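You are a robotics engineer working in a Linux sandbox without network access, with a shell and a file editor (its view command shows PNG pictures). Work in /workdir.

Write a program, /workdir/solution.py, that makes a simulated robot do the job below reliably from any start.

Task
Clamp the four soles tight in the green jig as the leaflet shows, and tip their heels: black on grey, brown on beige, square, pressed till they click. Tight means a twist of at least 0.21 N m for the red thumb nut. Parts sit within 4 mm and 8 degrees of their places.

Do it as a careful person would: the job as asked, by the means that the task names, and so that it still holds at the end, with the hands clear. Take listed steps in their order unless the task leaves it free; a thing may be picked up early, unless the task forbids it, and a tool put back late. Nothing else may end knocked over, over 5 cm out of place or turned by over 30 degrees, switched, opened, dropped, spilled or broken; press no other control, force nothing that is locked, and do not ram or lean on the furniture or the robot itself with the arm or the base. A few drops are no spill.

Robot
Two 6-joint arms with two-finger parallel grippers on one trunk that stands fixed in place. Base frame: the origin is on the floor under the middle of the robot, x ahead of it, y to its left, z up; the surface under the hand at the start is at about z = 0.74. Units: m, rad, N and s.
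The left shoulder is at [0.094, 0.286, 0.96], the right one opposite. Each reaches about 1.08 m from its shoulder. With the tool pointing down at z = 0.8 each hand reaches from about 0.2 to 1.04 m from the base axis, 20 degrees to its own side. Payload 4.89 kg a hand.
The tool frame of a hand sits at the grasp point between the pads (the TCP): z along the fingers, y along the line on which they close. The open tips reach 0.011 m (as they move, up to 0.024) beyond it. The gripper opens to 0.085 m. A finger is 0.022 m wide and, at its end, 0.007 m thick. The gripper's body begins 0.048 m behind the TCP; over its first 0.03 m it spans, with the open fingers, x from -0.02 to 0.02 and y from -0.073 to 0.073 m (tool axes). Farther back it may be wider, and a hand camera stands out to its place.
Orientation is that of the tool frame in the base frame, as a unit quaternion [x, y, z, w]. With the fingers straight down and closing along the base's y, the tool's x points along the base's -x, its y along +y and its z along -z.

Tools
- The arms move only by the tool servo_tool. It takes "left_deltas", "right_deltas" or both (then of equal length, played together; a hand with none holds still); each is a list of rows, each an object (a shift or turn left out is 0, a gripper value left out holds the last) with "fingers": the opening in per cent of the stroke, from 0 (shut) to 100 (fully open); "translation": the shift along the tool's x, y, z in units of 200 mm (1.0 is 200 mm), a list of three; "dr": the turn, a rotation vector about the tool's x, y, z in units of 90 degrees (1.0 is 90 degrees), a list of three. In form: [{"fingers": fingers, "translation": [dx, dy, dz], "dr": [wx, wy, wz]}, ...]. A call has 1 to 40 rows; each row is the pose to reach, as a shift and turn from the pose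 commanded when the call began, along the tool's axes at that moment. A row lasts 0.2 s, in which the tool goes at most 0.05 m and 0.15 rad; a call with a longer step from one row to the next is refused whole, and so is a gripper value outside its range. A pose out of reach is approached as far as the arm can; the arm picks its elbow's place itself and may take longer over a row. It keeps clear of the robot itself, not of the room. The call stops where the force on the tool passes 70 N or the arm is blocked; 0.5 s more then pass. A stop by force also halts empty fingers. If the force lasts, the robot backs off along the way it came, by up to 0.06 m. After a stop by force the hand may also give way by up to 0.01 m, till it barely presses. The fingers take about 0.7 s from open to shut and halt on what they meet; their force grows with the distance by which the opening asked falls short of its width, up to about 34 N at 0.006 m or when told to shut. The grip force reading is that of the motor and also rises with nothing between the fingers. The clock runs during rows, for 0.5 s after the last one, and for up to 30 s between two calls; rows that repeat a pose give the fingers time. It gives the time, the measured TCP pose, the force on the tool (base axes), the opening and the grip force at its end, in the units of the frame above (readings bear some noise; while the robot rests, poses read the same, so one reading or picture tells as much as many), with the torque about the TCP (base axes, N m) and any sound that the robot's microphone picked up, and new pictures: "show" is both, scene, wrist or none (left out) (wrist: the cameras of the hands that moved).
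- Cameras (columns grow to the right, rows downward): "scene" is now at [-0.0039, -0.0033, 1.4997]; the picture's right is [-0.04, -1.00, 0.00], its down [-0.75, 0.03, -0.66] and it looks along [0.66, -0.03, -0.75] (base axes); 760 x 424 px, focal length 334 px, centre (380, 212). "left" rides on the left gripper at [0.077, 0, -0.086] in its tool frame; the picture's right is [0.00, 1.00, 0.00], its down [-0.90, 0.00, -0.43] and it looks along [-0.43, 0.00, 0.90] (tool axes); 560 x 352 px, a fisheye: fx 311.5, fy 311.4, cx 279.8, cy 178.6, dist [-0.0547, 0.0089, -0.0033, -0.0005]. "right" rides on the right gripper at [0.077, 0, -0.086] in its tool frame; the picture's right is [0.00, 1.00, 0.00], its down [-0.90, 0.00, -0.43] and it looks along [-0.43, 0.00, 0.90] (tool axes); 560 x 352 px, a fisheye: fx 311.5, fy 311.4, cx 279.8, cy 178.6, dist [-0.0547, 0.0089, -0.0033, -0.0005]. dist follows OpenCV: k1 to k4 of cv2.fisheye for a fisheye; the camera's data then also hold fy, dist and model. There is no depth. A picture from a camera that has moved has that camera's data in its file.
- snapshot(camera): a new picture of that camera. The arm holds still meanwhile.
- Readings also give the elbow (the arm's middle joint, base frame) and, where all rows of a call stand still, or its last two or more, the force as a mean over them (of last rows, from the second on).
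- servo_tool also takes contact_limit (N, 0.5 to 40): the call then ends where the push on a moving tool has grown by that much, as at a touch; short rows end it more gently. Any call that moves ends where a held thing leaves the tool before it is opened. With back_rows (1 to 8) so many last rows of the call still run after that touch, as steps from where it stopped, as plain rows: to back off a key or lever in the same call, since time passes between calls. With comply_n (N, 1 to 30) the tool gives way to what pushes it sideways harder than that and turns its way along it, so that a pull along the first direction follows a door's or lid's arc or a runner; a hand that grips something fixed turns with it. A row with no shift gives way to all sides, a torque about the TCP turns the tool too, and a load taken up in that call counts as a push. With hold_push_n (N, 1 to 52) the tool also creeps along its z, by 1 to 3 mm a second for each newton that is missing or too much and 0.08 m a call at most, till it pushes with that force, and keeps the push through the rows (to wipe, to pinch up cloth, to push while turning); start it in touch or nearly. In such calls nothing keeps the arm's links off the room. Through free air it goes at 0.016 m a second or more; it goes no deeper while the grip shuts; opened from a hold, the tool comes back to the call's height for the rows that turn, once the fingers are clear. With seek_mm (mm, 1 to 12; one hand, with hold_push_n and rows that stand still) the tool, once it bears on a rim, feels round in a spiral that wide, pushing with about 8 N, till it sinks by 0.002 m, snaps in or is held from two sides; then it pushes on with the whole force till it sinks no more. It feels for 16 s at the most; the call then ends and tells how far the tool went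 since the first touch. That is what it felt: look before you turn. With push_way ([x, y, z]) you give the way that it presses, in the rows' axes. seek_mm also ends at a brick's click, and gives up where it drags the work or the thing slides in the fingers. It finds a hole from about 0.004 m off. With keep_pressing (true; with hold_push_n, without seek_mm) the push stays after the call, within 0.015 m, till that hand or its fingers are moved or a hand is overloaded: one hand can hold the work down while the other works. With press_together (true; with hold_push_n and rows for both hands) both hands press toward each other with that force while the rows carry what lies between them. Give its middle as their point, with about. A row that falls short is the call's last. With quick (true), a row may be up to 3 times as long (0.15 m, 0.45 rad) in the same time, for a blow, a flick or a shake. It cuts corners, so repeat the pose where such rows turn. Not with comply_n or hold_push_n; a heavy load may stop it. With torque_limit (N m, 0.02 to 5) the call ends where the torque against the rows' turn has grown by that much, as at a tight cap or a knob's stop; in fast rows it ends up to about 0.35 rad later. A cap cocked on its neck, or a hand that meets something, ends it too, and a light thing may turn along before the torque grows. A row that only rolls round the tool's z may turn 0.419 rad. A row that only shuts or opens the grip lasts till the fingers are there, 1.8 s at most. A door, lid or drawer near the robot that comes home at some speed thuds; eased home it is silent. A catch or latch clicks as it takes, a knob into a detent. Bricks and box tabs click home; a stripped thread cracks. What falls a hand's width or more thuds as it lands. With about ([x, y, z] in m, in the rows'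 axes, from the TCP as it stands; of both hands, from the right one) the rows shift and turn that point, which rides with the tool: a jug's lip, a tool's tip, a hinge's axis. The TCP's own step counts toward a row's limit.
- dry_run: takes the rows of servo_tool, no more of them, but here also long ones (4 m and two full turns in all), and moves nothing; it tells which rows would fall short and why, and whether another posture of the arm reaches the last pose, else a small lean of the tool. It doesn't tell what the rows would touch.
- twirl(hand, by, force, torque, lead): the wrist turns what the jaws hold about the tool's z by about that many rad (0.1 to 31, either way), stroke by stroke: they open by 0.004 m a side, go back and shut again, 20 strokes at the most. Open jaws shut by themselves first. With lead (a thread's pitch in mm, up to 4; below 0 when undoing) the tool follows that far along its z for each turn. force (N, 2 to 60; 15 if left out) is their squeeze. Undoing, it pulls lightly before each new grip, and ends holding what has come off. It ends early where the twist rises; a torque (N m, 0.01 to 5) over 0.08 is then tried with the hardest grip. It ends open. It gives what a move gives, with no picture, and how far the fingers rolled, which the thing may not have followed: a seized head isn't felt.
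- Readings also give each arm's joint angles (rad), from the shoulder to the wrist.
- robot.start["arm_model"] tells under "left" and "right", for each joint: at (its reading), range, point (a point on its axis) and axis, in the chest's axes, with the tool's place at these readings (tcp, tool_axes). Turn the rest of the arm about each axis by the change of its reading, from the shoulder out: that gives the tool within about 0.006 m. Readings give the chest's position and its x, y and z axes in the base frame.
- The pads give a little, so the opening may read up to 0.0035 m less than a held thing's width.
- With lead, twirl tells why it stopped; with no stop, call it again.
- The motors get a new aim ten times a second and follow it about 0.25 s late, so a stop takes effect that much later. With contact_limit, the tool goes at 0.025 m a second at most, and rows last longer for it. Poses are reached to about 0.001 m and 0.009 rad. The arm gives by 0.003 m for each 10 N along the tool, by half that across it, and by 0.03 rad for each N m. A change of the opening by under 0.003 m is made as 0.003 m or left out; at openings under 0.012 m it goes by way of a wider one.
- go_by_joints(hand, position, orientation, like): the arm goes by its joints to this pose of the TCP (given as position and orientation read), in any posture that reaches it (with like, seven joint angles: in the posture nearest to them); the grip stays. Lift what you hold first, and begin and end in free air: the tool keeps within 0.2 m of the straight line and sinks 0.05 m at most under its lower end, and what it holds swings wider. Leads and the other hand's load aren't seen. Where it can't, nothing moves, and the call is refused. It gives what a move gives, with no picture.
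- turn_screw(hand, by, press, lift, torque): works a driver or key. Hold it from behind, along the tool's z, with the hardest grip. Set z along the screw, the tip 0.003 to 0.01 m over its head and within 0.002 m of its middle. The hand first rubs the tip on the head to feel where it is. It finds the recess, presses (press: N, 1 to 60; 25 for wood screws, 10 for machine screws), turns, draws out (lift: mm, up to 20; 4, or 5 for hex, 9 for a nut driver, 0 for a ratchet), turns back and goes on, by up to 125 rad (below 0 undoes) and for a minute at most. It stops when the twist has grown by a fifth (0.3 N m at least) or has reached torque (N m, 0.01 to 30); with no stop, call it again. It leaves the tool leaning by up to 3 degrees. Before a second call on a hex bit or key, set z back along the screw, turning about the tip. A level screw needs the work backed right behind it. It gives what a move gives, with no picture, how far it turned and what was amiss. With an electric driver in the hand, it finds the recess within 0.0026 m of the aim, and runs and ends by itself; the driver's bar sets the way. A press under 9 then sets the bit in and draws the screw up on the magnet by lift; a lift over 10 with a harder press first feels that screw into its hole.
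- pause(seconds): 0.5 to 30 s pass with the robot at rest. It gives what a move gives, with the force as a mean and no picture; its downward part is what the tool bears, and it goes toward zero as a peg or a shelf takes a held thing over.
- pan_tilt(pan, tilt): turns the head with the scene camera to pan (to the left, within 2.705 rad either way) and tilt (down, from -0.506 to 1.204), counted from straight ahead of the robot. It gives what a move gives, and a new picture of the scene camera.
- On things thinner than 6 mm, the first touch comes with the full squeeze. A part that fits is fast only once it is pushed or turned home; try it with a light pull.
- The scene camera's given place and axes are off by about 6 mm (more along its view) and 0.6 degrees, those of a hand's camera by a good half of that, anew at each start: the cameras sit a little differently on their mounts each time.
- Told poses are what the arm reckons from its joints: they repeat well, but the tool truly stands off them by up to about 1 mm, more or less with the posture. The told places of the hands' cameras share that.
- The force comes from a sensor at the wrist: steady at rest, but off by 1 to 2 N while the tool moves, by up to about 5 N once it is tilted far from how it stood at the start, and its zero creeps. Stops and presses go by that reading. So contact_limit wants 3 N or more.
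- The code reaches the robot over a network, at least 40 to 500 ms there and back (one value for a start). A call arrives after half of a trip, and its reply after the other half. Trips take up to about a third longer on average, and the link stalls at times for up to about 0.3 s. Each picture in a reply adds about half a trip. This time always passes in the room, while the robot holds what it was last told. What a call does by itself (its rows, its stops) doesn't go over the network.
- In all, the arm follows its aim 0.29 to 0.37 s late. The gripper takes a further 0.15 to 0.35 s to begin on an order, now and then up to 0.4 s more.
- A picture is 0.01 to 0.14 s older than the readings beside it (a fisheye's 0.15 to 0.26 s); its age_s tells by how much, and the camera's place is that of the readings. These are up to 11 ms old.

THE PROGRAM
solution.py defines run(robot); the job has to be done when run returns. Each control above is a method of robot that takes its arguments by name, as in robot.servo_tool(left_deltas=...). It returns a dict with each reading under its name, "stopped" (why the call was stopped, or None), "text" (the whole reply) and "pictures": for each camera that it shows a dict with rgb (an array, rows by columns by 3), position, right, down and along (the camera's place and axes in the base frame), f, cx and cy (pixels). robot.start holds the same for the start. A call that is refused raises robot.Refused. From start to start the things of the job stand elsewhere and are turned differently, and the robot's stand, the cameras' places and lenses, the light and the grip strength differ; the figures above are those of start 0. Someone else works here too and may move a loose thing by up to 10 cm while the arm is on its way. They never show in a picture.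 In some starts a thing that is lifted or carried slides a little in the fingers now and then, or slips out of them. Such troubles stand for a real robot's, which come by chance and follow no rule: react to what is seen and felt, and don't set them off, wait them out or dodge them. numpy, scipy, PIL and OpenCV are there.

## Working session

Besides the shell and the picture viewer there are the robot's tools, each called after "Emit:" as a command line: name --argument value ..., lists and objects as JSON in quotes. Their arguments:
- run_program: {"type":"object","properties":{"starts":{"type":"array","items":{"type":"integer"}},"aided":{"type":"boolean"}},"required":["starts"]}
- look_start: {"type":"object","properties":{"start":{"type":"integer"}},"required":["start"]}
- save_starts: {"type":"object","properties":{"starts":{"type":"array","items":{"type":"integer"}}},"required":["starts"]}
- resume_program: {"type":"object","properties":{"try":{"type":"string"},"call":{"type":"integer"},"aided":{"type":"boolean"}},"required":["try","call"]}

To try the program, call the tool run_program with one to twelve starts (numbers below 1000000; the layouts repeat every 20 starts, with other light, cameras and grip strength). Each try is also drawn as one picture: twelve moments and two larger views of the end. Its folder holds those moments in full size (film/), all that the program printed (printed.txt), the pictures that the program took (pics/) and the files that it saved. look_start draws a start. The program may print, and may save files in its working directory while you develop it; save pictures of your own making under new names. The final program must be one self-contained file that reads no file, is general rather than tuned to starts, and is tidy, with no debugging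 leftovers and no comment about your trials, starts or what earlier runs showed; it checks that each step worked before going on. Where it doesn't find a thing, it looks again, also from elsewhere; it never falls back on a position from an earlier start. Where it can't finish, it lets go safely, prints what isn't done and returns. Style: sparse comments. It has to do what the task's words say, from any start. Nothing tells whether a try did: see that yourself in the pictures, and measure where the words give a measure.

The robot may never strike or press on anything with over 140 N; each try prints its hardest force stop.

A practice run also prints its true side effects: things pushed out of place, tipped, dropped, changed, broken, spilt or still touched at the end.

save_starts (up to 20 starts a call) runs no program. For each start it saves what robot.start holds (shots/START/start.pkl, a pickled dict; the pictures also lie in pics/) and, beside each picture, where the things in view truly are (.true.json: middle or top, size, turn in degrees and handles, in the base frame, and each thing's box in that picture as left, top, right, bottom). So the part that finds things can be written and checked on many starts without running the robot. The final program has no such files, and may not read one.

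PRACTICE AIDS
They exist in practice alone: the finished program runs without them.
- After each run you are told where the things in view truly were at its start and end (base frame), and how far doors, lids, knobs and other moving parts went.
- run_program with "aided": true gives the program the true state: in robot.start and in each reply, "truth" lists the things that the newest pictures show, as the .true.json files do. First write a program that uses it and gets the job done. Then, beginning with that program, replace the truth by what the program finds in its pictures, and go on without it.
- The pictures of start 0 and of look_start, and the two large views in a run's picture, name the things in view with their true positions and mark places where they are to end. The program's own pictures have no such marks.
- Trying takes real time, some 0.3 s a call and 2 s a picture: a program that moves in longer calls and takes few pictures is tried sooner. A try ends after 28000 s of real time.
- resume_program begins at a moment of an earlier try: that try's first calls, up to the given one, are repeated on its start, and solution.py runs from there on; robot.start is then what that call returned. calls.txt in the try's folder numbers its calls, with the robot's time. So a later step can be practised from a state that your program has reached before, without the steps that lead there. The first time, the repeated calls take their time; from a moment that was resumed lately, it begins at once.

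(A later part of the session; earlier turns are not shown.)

View /workdir/v/m.png

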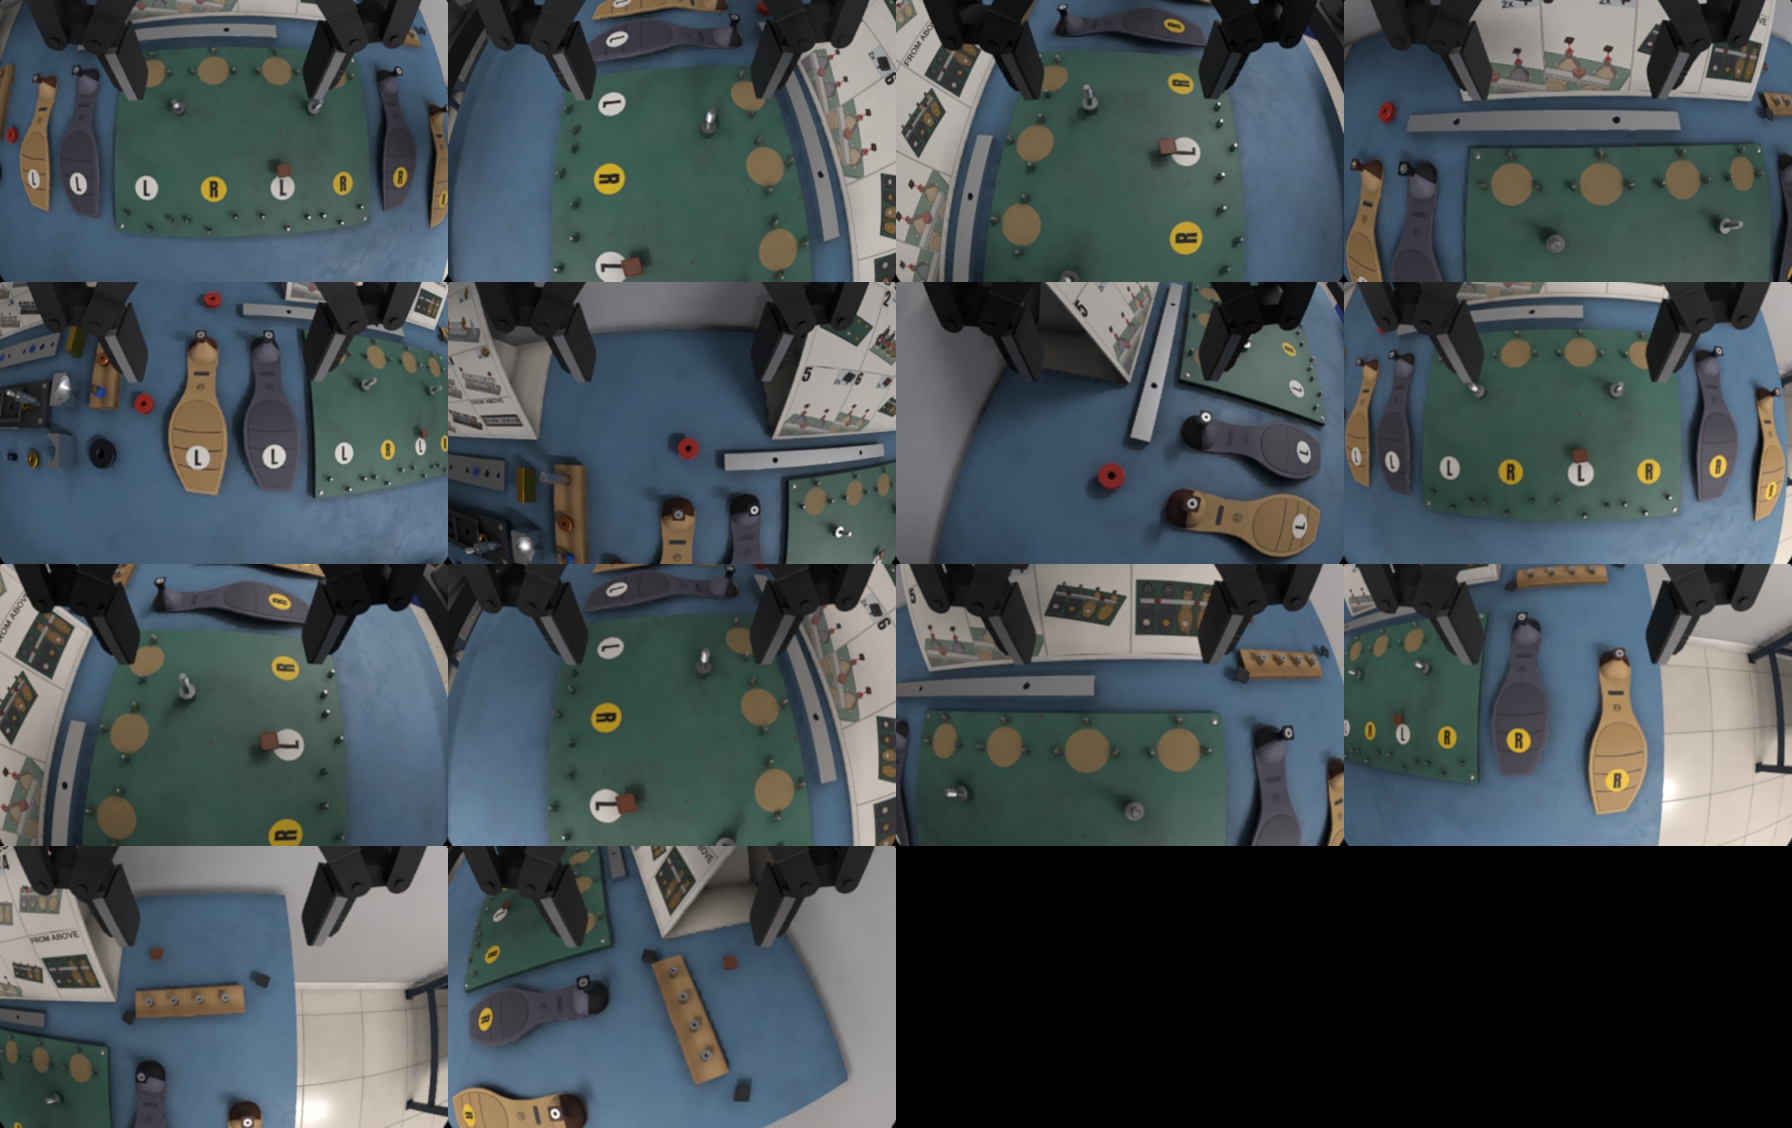

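Emit:
run_program --starts '[101,102,103,104,105,106,107,108,109,110]' --aided true

```text
start 101: the program ran to its end; ended at 138 s after 39 calls; force stops 0; side effects: none; picture: runs/018_start101/film.png
truly, at the start (base frame, m): left grey sandal sole middle [0.624, 0.363, 0.763], turned 179.0 degrees; right grey sandal sole middle [0.611, -0.161, 0.763], turned 179.0 degrees; left beige sandal sole middle [0.585, 0.5, 0.763], turned 163.0 degrees; right beige sandal sole middle [0.581, -0.276, 0.763], turned 175.0 degrees; clamp bar middle [0.809, 0.079, 0.747], turned -91.0 degrees; red thumb nut middle [0.879, 0.485, 0.749], turned -140.0 degrees; red thumb nut middle [0.888, 0.388, 0.749], turned -25.0 degrees; black peg tip middle [0.694, 0.002, 0.76], turned -5.0 degrees; black peg tip middle [0.612, -0.066, 0.76], turned 38.0 degrees; brown peg tip middle [0.771, 0.065, 0.748], turned -88.0 degrees; brown peg tip middle [0.747, -0.343, 0.748], turned 85.0 degrees; tip holder middle [0.805, -0.215, 0.753], turned -90.0 degrees; seat core middle [0.55, 0.625, 0.748], turned -90.0 degrees; water coupling middle [0.645, 0.625, 0.772], turned 90.0 degrees; cavity block middle [0.55, 0.702, 0.766], turned -90.0 degrees; copper sprue bush middle [0.7, 0.625, 0.762], turned -90.0 degrees
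truly, at the end (base frame, m): left grey sandal sole middle [0.624, 0.363, 0.763], turned 179.0 degrees; right grey sandal sole middle [0.611, -0.161, 0.763], turned 179.0 degrees; left beige sandal sole middle [0.585, 0.5, 0.763], turned 163.0 degrees; right beige sandal sole middle [0.581, -0.276, 0.763], turned 175.0 degrees; clamp bar middle [0.809, 0.079, 0.747], turned -91.0 degrees; red thumb nut middle [0.879, 0.485, 0.749], turned -140.0 degrees; red thumb nut middle [0.888, 0.388, 0.749], turned -25.0 degrees; black peg tip middle [0.662, 0.091, 0.76], turned 135.0 degrees; black peg tip middle [0.612, -0.066, 0.76], turned 38.0 degrees; brown peg tip middle [0.771, 0.065, 0.748], turned -88.0 degrees; brown peg tip middle [0.747, -0.343, 0.748], turned 85.0 degrees; seat core middle [0.55, 0.625, 0.748], turned -90.0 degrees; cavity block middle [0.55, 0.702, 0.766], turned -90.0 degrees; water coupling middle [0.645, 0.625, 0.772], turned 90.0 degrees; cavity block middle [0.65, 0.702, 0.766], turned 90.0 degrees; copper sprue bush middle [0.7, 0.625, 0.762], turned -90.0 degrees

start 102: the program ran to its end; ended at 140 s after 39 calls; force stops 0; side effects: none; picture: runs/018_start102/film.png
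truly, at the start (base frame, m): left grey sandal sole middle [0.649, 0.11, 0.763], turned 180.0 degrees; right grey sandal sole middle [0.549, -0.376, 0.764], turned 171.0 degrees; left beige sandal sole middle [0.504, 0.226, 0.763], turned -173.0 degrees; right beige sandal sole middle [0.547, -0.537, 0.763], turned 18.0 degrees; clamp bar middle [0.795, -0.136, 0.747], turned -91.0 degrees; red thumb nut middle [0.841, 0.164, 0.749], turned -71.0 degrees; red thumb nut middle [0.959, 0.165, 0.749], turned 54.0 degrees; black peg tip middle [0.865, -0.461, 0.748], turned 152.0 degrees; black peg tip middle [0.727, -0.275, 0.76], turned 26.0 degrees; brown peg tip middle [0.641, -0.12, 0.76], turned 159.0 degrees; brown peg tip middle [0.671, -0.264, 0.76], turned -8.0 degrees; water coupling middle [0.645, 0.375, 0.772], turned 90.0 degrees; copper sprue bush middle [0.7, 0.375, 0.762], turned -90.0 degrees; seat core middle [0.55, 0.375, 0.748], turned -90.0 degrees; guide pillar middle [0.765, 0.375, 0.792], turned -90.0 degrees; drilled holder middle [0.705, 0.375, 0.753], turned -90.0 degrees
truly, at the end (base frame, m): left grey sandal sole middle [0.649, 0.11, 0.763], turned 180.0 degrees; right grey sandal sole middle [0.549, -0.376, 0.764], turned 171.0 degrees; left beige sandal sole middle [0.504, 0.226, 0.763], turned -173.0 degrees; right beige sandal sole middle [0.547, -0.537, 0.763], turned 18.0 degrees; clamp bar middle [0.795, -0.136, 0.747], turned -91.0 degrees; red thumb nut middle [0.841, 0.164, 0.749], turned -71.0 degrees; red thumb nut middle [0.959, 0.165, 0.749], turned 54.0 degrees; black peg tip middle [0.865, -0.461, 0.748], turned 152.0 degrees; black peg tip middle [0.727, -0.275, 0.76], turned 26.0 degrees; brown peg tip middle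 [0.641, -0.12, 0.76], turned 159.0 degrees; brown peg tip middle [0.671, -0.264, 0.76], turned -8.0 degrees; brass thumb nut middle [0.53, 0.54, 0.749], turned 90.0 degrees; core pin middle [0.53, 0.615, 0.758], turned -90.0 degrees; cavity block middle [0.55, 0.452, 0.766], turned -90.0 degrees; seat core middle [0.55, 0.375, 0.748], turned -90.0 degrees; cavity block middle [0.65, 0.452, 0.766], turned 90.0 degrees

start 103: the program ran to its end; ended at 158 s after 39 calls; force stops 0; side effects: none; picture: runs/018_start103/film.png
truly, at the start (base frame, m): left grey sandal sole middle [0.631, 0.213, 0.763], turned -180.0 degrees; right grey sandal sole middle [0.641, -0.312, 0.763], turned 180.0 degrees; left beige sandal sole middle [0.639, 0.343, 0.763], turned 172.0 degrees; right beige sandal sole middle [0.569, -0.444, 0.763], turned 175.0 degrees; clamp bar middle [0.791, -0.04, 0.747], turned -89.0 degrees; red thumb nut middle [0.952, 0.238, 0.749], turned 81.0 degrees; red thumb nut middle [0.829, 0.229, 0.749], turned 104.0 degrees; black peg tip middle [0.602, -0.157, 0.76], turned 102.0 degrees; black peg tip middle [0.869, -0.347, 0.748], turned 81.0 degrees; brown peg tip middle [0.772, -0.398, 0.748], turned 6.0 degrees; brown peg tip middle [0.887, -0.459, 0.748], turned 27.0 degrees; tip holder middle [0.805, -0.365, 0.753], turned -90.0 degrees; water coupling middle [0.645, 0.475, 0.772], turned 90.0 degrees
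truly, at the end (base frame, m): left grey sandal sole middle [0.631, 0.213, 0.763], turned -180.0 degrees; right grey sandal sole middle [0.641, -0.312, 0.763], turned 180.0 degrees; left beige sandal sole middle [0.639, 0.343, 0.763], turned 172.0 degrees; right beige sandal sole middle [0.569, -0.444, 0.763], turned 175.0 degrees; clamp bar middle [0.791, -0.04, 0.747], turned -89.0 degrees; red thumb nut middle [0.952, 0.238, 0.749], turned 81.0 degrees; red thumb nut middle [0.829, 0.229, 0.749], turned 104.0 degrees; black peg tip middle [0.602, -0.157, 0.76], turned 102.0 degrees; black peg tip middle [0.869, -0.347, 0.748], turned 81.0 degrees; brown peg tip middle [0.772, -0.398, 0.748], turned 6.0 degrees; brown peg tip middle [0.887, -0.459, 0.748], turned 27.0 degrees; cavity block middle [0.55, 0.552, 0.766], turned -90.0 degrees; brass thumb nut middle [0.53, 0.64, 0.749], turned 90.0 degrees; seat core middle [0.55, 0.475, 0.748], turned -90.0 degrees; water coupling middle [0.645, 0.475, 0.772], turned 90.0 degrees; core pin middle [0.53, 0.715, 0.758], turned -90.0 degrees

start 104: the program ran to its end; ended at 154 s after 39 calls; force stops 0; side effects: none; picture: runs/018_start104/film.png
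truly, at the start (base frame, m): left grey sandal sole middle [0.658, 0.316, 0.763], turned 174.0 degrees; right grey sandal sole middle [0.741, -0.207, 0.763], turned -180.0 degrees; left beige sandal sole middle [0.629, 0.44, 0.763], turned 175.0 degrees; right beige sandal sole middle [0.743, -0.311, 0.763], turned -179.0 degrees; clamp bar middle [0.912, 0.047, 0.747], turned -90.0 degrees; red thumb nut middle [0.881, 0.322, 0.749], turned -95.0 degrees; red thumb nut middle [0.942, 0.387, 0.749], turned -87.0 degrees; black peg tip middle [0.869, 0.044, 0.748], turned -61.0 degrees; black peg tip middle [0.933, -0.381, 0.748], turned -28.0 degrees; brown peg tip middle [0.887, -0.026, 0.748], turned 65.0 degrees; brown peg tip middle [0.668, -0.393, 0.748], turned 117.0 degrees; water coupling middle [0.745, 0.575, 0.772], turned 90.0 degrees; seat core middle [0.65, 0.575, 0.748], turned -90.0 degrees; copper sprue bush middle [0.8, 0.575, 0.762], turned -90.0 degrees
truly, at the end (base frame, m): left grey sandal sole middle [0.658, 0.316, 0.763], turned 174.0 degrees; right grey sandal sole middle [0.741, -0.207, 0.763], turned -180.0 degrees; left beige sandal sole middle [0.629, 0.44, 0.763], turned 175.0 degrees; right beige sandal sole middle [0.743, -0.311, 0.763], turned -179.0 degrees; clamp bar middle [0.912, 0.047, 0.747], turned -90.0 degrees; red thumb nut middle [0.881, 0.322, 0.749], turned -95.0 degrees; red thumb nut middle [0.942, 0.387, 0.749], turned -87.0 degrees; black peg tip middle [0.869, 0.044, 0.748], turned -61.0 degrees; black peg tip middle [0.933, -0.381, 0.748], turned -28.0 degrees; brown peg tip middle [0.887, -0.026, 0.748], turned 65.0 degrees; brown peg tip middle [0.668, -0.393, 0.748], turned 117.0 degrees; seat core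 middle [0.65, 0.575, 0.748], turned -90.0 degrees; cavity block middle [0.65, 0.652, 0.766], turned -90.0 degrees; brass thumb nut middle [0.63, 0.74, 0.749], turned 90.0 degrees; water coupling middle [0.745, 0.575, 0.772], turned 90.0 degrees; cavity block middle [0.75, 0.652, 0.766], turned 90.0 degrees

start 105: the program ran to its end; ended at 140 s after 39 calls; force stops 0; side effects: none; picture: runs/018_start105/film.png
truly, at the start (base frame, m): left grey sandal sole middle [0.618, 0.363, 0.763], turned -178.0 degrees; right grey sandal sole middle [0.595, -0.167, 0.763], turned 175.0 degrees; left beige sandal sole middle [0.548, 0.494, 0.763], turned -179.0 degrees; right beige sandal sole middle [0.606, -0.32, 0.763], turned 20.0 degrees; clamp bar middle [0.806, 0.137, 0.747], turned -91.0 degrees; red thumb nut middle [0.947, 0.369, 0.749], turned -80.0 degrees; red thumb nut middle [0.79, 0.406, 0.749], turned 94.0 degrees; black peg tip middle [0.605, -0.004, 0.76], turned -104.0 degrees; black peg tip middle [0.833, -0.154, 0.748], turned -100.0 degrees; brown peg tip middle [0.704, 0.012, 0.76], turned -128.0 degrees; brown peg tip middle [0.772, 0.008, 0.748], turned 123.0 degrees; water coupling middle [0.645, 0.625, 0.772], turned 90.0 degrees; guide pillar middle [0.765, 0.625, 0.792], turned -90.0 degrees; copper sprue bush middle [0.7, 0.625, 0.762], turned -90.0 degrees; drilled holder middle [0.705, 0.625, 0.753], turned -90.0 degrees; seat core middle [0.55, 0.625, 0.748], turned -90.0 degrees
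truly, at the end (base frame, m): left grey sandal sole middle [0.618, 0.363, 0.763], turned -178.0 degrees; right grey sandal sole middle [0.595, -0.167, 0.763], turned 175.0 degrees; left beige sandal sole middle [0.548, 0.494, 0.763], turned -179.0 degrees; right beige sandal sole middle [0.606, -0.32, 0.763], turned 20.0 degrees; clamp bar middle [0.806, 0.137, 0.747], turned -91.0 degrees; red thumb nut middle [0.947, 0.369, 0.749], turned -80.0 degrees; red thumb nut middle [0.79, 0.406, 0.749], turned 94.0 degrees; black peg tip middle [0.605, -0.004, 0.76], turned -104.0 degrees; brown peg tip middle [0.704, 0.012, 0.76], turned -128.0 degrees; brown peg tip middle [0.772, 0.008, 0.748], turned 123.0 degrees; seat core middle [0.55, 0.625, 0.748], turned -90.0 degrees; cavity block middle [0.55, 0.702, 0.766], turned -90.0 degrees; water coupling middle [0.645, 0.625, 0.772], turned 90.0 degrees; cavity block middle [0.65, 0.702, 0.766], turned 90.0 degrees; copper sprue bush middle [0.7, 0.625, 0.762], turned -90.0 degrees; brass thumb nut middle [0.53, 0.79, 0.749], turned 90.0 degrees

start 106: the program ran to its end; ended at 141 s after 39 calls; force stops 0; side effects: none; picture: runs/018_start106/film.png
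truly, at the start (base frame, m): left grey sandal sole middle [0.571, 0.26, 0.763], turned -179.0 degrees; right grey sandal sole middle [0.668, -0.263, 0.763], turned 179.0 degrees; left beige sandal sole middle [0.665, 0.368, 0.763], turned 179.0 degrees; right beige sandal sole middle [0.666, -0.372, 0.763], turned 179.0 degrees; clamp bar middle [0.85, 0.0, 0.747], turned -90.0 degrees; red thumb nut middle [0.651, 0.457, 0.749], turned 31.0 degrees; red thumb nut middle [0.883, 0.402, 0.749], turned 120.0 degrees; black peg tip middle [0.713, -0.073, 0.76], turned 75.0 degrees; black peg tip middle [0.854, -0.2, 0.748], turned 110.0 degrees; brown peg tip middle [0.776, 0.143, 0.76], turned 66.0 degrees; brown peg tip middle [0.634, -0.445, 0.748], turned -79.0 degrees; water coupling middle [0.695, 0.525, 0.772], turned 90.0 degrees; copper sprue bush middle [0.75, 0.525, 0.762], turned -90.0 degrees; guide pillar middle [0.815, 0.525, 0.792], turned -90.0 degrees; seat core middle [0.6, 0.525, 0.748], turned -90.0 degrees; drilled holder middle [0.755, 0.525, 0.753], turned -90.0 degrees
truly, at the end (base frame, m): left grey sandal sole middle [0.571, 0.26, 0.763], turned -179.0 degrees; right grey sandal sole middle [0.668, -0.263, 0.763], turned 179.0 degrees; left beige sandal sole middle [0.665, 0.368, 0.763], turned 179.0 degrees; right beige sandal sole middle [0.666, -0.372, 0.763], turned 179.0 degrees; clamp bar middle [0.85, 0.0, 0.747], turned -90.0 degrees; red thumb nut middle [0.651, 0.457, 0.749], turned 31.0 degrees; red thumb nut middle [0.883, 0.402, 0.749], turned 120.0 degrees; black peg tip middle [0.713, -0.073, 0.76], turned 75.0 degrees; black peg tip middle [0.854, -0.2, 0.748], turned 110.0 degrees; brown peg tip middle [0.776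, 0.143, 0.76], turned 66.0 degrees; brown peg tip middle [0.634, -0.445, 0.748], turned -79.0 degrees; cavity block middle [0.6, 0.602, 0.766], turned -90.0 degrees; seat core middle [0.6, 0.525, 0.748], turned -90.0 degrees; brass thumb nut middle [0.58, 0.69, 0.749], turned 90.0 degrees; cavity block middle [0.7, 0.602, 0.766], turned 90.0 degrees; core pin middle [0.58, 0.765, 0.758], turned -90.0 degrees

start 107: the program ran to its end; ended at 149 s after 39 calls; force stops 0; side effects: none; picture: runs/018_start107/film.png
truly, at the start (base frame, m): left grey sandal sole middle [0.618, 0.213, 0.763], turned -178.0 degrees; right grey sandal sole middle [0.618, -0.313, 0.763], turned 179.0 degrees; left beige sandal sole middle [0.592, 0.342, 0.763], turned 172.0 degrees; right beige sandal sole middle [0.608, -0.422, 0.763], turned 178.0 degrees; clamp bar middle [0.802, -0.06, 0.747], turned -92.0 degrees; red thumb nut middle [0.786, 0.229, 0.749], turned -131.0 degrees; red thumb nut middle [0.83, 0.3, 0.749], turned -76.0 degrees; black peg tip middle [0.791, -0.25, 0.748], turned 117.0 degrees; black peg tip middle [0.719, -0.104, 0.76], turned -144.0 degrees; brown peg tip middle [0.776, -0.511, 0.748], turned -64.0 degrees; brown peg tip middle [0.848, -0.286, 0.748], turned 42.0 degrees; water coupling middle [0.645, 0.475, 0.772], turned 90.0 degrees; guide pillar middle [0.765, 0.475, 0.792], turned -90.0 degrees; copper sprue bush middle [0.7, 0.475, 0.762], turned -90.0 degrees; drilled holder middle [0.705, 0.475, 0.753], turned -90.0 degrees; cavity block middle [0.65, 0.552, 0.766], turned 90.0 degrees
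truly, at the end (base frame, m): left grey sandal sole middle [0.618, 0.213, 0.763], turned -178.0 degrees; right grey sandal sole middle [0.618, -0.313, 0.763], turned 179.0 degrees; left beige sandal sole middle [0.592, 0.342, 0.763], turned 172.0 degrees; right beige sandal sole middle [0.608, -0.422, 0.763], turned 178.0 degrees; clamp bar middle [0.802, -0.06, 0.747], turned -92.0 degrees; red thumb nut middle [0.786, 0.229, 0.749], turned -131.0 degrees; red thumb nut middle [0.83, 0.3, 0.749], turned -76.0 degrees; black peg tip middle [0.791, -0.25, 0.748], turned 117.0 degrees; black peg tip middle [0.719, -0.104, 0.76], turned -144.0 degrees; brown peg tip middle [0.776, -0.511, 0.748], turned -64.0 degrees; brown peg tip middle [0.848, -0.286, 0.748], turned 42.0 degrees; cavity block middle [0.55, 0.552, 0.766], turned -90.0 degrees; brass thumb nut middle [0.53, 0.64, 0.749], turned 90.0 degrees; seat core middle [0.55, 0.475, 0.748], turned -90.0 degrees; water coupling middle [0.645, 0.475, 0.772], turned 90.0 degrees; core pin middle [0.53, 0.715, 0.758], turned -90.0 degrees

start 108: the program ran to its end; ended at 143 s after 39 calls; force stops 0; side effects: none; picture: runs/018_start108/film.png
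truly, at the start (base frame, m): left grey sandal sole middle [0.536, 0.297, 0.763], turned 7.0 degrees; right grey sandal sole middle [0.639, -0.209, 0.763], turned 0.0 degrees; left beige sandal sole middle [0.661, 0.464, 0.763], turned -169.0 degrees; right beige sandal sole middle [0.681, -0.326, 0.763], turned 172.0 degrees; clamp bar middle [0.844, 0.056, 0.747], turned -88.0 degrees; red thumb nut middle [0.942, 0.451, 0.749], turned -72.0 degrees; red thumb nut middle [1.001, 0.358, 0.749], turned -81.0 degrees; black peg tip middle [0.924, -0.307, 0.748], turned 146.0 degrees; black peg tip middle [0.815, -0.15, 0.748], turned 43.0 degrees; brown peg tip middle [0.921, -0.356, 0.748], turned 92.0 degrees; brown peg tip middle [0.881, -0.347, 0.748], turned -136.0 degrees; water coupling middle [0.695, 0.575, 0.772], turned 90.0 degrees; seat core middle [0.6, 0.575, 0.748], turned -90.0 degrees; copper sprue bush middle [0.75, 0.575, 0.762], turned -90.0 degrees; guide pillar middle [0.815, 0.575, 0.792], turned -90.0 degrees; cavity block middle [0.6, 0.652, 0.766], turned -90.0 degrees
truly, at the end (base frame, m): left grey sandal sole middle [0.536, 0.297, 0.763], turned 7.0 degrees; right grey sandal sole middle [0.639, -0.209, 0.763], turned 0.0 degrees; left beige sandal sole middle [0.661, 0.464, 0.763], turned -169.0 degrees; right beige sandal sole middle [0.681, -0.326, 0.763], turned 172.0 degrees; clamp bar middle [0.844, 0.056, 0.747], turned -88.0 degrees; red thumb nut middle [0.942, 0.451, 0.749], turned -72.0 degrees; red thumb nut middle [1.001, 0.358, 0.749], turned -81.0 degrees; black peg tip middle [0.924, -0.307, 0.748], turned 146.0 degrees; black peg tip middle [0.815, -0.15, 0.748], turned 43.0 degrees; brown peg tip middle [0.921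, -0.356, 0.748], turned 92.0 degrees; brown peg tip middle [0.881, -0.347, 0.748], turned -136.0 degrees; seat core middle [0.6, 0.575, 0.748], turned -90.0 degrees; cavity block middle [0.6, 0.652, 0.766], turned -90.0 degrees; water coupling middle [0.695, 0.575, 0.772], turned 90.0 degrees; brass thumb nut middle [0.58, 0.74, 0.749], turned 90.0 degrees; cavity block middle [0.7, 0.652, 0.766], turned 90.0 degrees

start 109: the program ran to its end; ended at 139 s after 39 calls; force stops 0; side effects: none; picture: runs/018_start109/film.png
truly, at the start (base frame, m): left grey sandal sole middle [0.609, 0.217, 0.763], turned 179.0 degrees; right grey sandal sole middle [0.599, -0.319, 0.763], turned 173.0 degrees; left beige sandal sole middle [0.859, 0.354, 0.763], turned -12.0 degrees; right beige sandal sole middle [0.544, -0.485, 0.763], turned 13.0 degrees; clamp bar middle [0.798, -0.046, 0.747], turned -91.0 degrees; red thumb nut middle [0.773, 0.181, 0.749], turned 108.0 degrees; red thumb nut middle [0.833, 0.248, 0.749], turned 4.0 degrees; black peg tip middle [0.832, -0.188, 0.752], turned 174.0 degrees; black peg tip middle [0.741, -0.198, 0.76], turned -156.0 degrees; brown peg tip middle [0.682, -0.058, 0.76], turned -121.0 degrees; brown peg tip middle [0.853, -0.449, 0.748], turned 79.0 degrees; tip holder middle [0.805, -0.365, 0.753], turned -90.0 degrees; water coupling middle [0.645, 0.475, 0.772], turned 90.0 degrees; copper sprue bush middle [0.7, 0.475, 0.762], turned -90.0 degrees; guide pillar middle [0.765, 0.475, 0.792], turned -90.0 degrees; seat core middle [0.55, 0.475, 0.748], turned -90.0 degrees
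truly, at the end (base frame, m): left grey sandal sole middle [0.609, 0.217, 0.763], turned 179.0 degrees; right grey sandal sole middle [0.599, -0.319, 0.763], turned 173.0 degrees; left beige sandal sole middle [0.859, 0.354, 0.763], turned -12.0 degrees; right beige sandal sole middle [0.544, -0.485, 0.763], turned 13.0 degrees; clamp bar middle [0.798, -0.046, 0.747], turned -91.0 degrees; red thumb nut middle [0.773, 0.181, 0.749], turned 108.0 degrees; red thumb nut middle [0.833, 0.248, 0.749], turned 4.0 degrees; black peg tip middle [0.741, -0.198, 0.76], turned -156.0 degrees; brown peg tip middle [0.682, -0.058, 0.76], turned -121.0 degrees; brown peg tip middle [0.853, -0.449, 0.748], turned 79.0 degrees; cavity block middle [0.55, 0.552, 0.766], turned -90.0 degrees; brass thumb nut middle [0.53, 0.64, 0.749], turned 90.0 degrees; seat core middle [0.55, 0.475, 0.748], turned -90.0 degrees; water coupling middle [0.645, 0.475, 0.772], turned 90.0 degrees; core pin middle [0.53, 0.715, 0.758], turned -90.0 degrees; cavity block middle [0.65, 0.552, 0.766], turned 90.0 degrees

start 110: the program ran to its end; ended at 147 s after 39 calls; force stops 0; side effects: none; picture: runs/018_start110/film.png
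truly, at the start (base frame, m): left grey sandal sole middle [0.618, 0.213, 0.763], turned -178.0 degrees; right grey sandal sole middle [0.636, -0.336, 0.763], turned 178.0 degrees; left beige sandal sole middle [0.618, 0.319, 0.763], turned 179.0 degrees; right beige sandal sole middle [0.556, -0.462, 0.763], turned 170.0 degrees; clamp bar middle [0.806, -0.046, 0.747], turned -89.0 degrees; red thumb nut middle [0.65, 0.41, 0.749], turned 24.0 degrees; red thumb nut middle [0.834, 0.276, 0.749], turned -54.0 degrees; black peg tip middle [0.772, -0.215, 0.748], turned 52.0 degrees; black peg tip middle [0.875, -0.389, 0.748], turned 127.0 degrees; brown peg tip middle [0.856, -0.461, 0.748], turned -115.0 degrees; brown peg tip middle [0.814, -0.183, 0.762], turned -178.0 degrees; seat core middle [0.55, 0.475, 0.748], turned -90.0 degrees; water coupling middle [0.645, 0.475, 0.772], turned 90.0 degrees; tip holder middle [0.805, -0.365, 0.753], turned -90.0 degrees; copper sprue bush middle [0.7, 0.475, 0.762], turned -90.0 degrees; drilled holder middle [0.705, 0.475, 0.753], turned -90.0 degrees
truly, at the end (base frame, m): left grey sandal sole middle [0.618, 0.213, 0.763], turned -178.0 degrees; right grey sandal sole middle [0.636, -0.336, 0.763], turned 178.0 degrees; left beige sandal sole middle [0.618, 0.319, 0.763], turned 179.0 degrees; right beige sandal sole middle [0.556, -0.462, 0.763], turned 170.0 degrees; clamp bar middle [0.806, -0.046, 0.747], turned -89.0 degrees; red thumb nut middle [0.65, 0.41, 0.749], turned 24.0 degrees; red thumb nut middle [0.834, 0.276, 0.749], turned -54.0 degrees; black peg tip middle [0.772, -0.215, 0.748], turned 52.0 degrees; black peg tip middle [0.875, -0.389, 0.748], turned 127.0 degrees; brown peg tip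 middle [0.856, -0.461, 0.748], turned -115.0 degrees; brown peg tip middle [0.814, -0.183, 0.762], turned -178.0 degrees; cavity block middle [0.55, 0.552, 0.766], turned -90.0 degrees; brass thumb nut middle [0.53, 0.64, 0.749], turned 90.0 degrees; seat core middle [0.55, 0.475, 0.748], turned -90.0 degrees; water coupling middle [0.645, 0.475, 0.772], turned 90.0 degrees; core pin middle [0.53, 0.715, 0.758], turned -90.0 degrees
```

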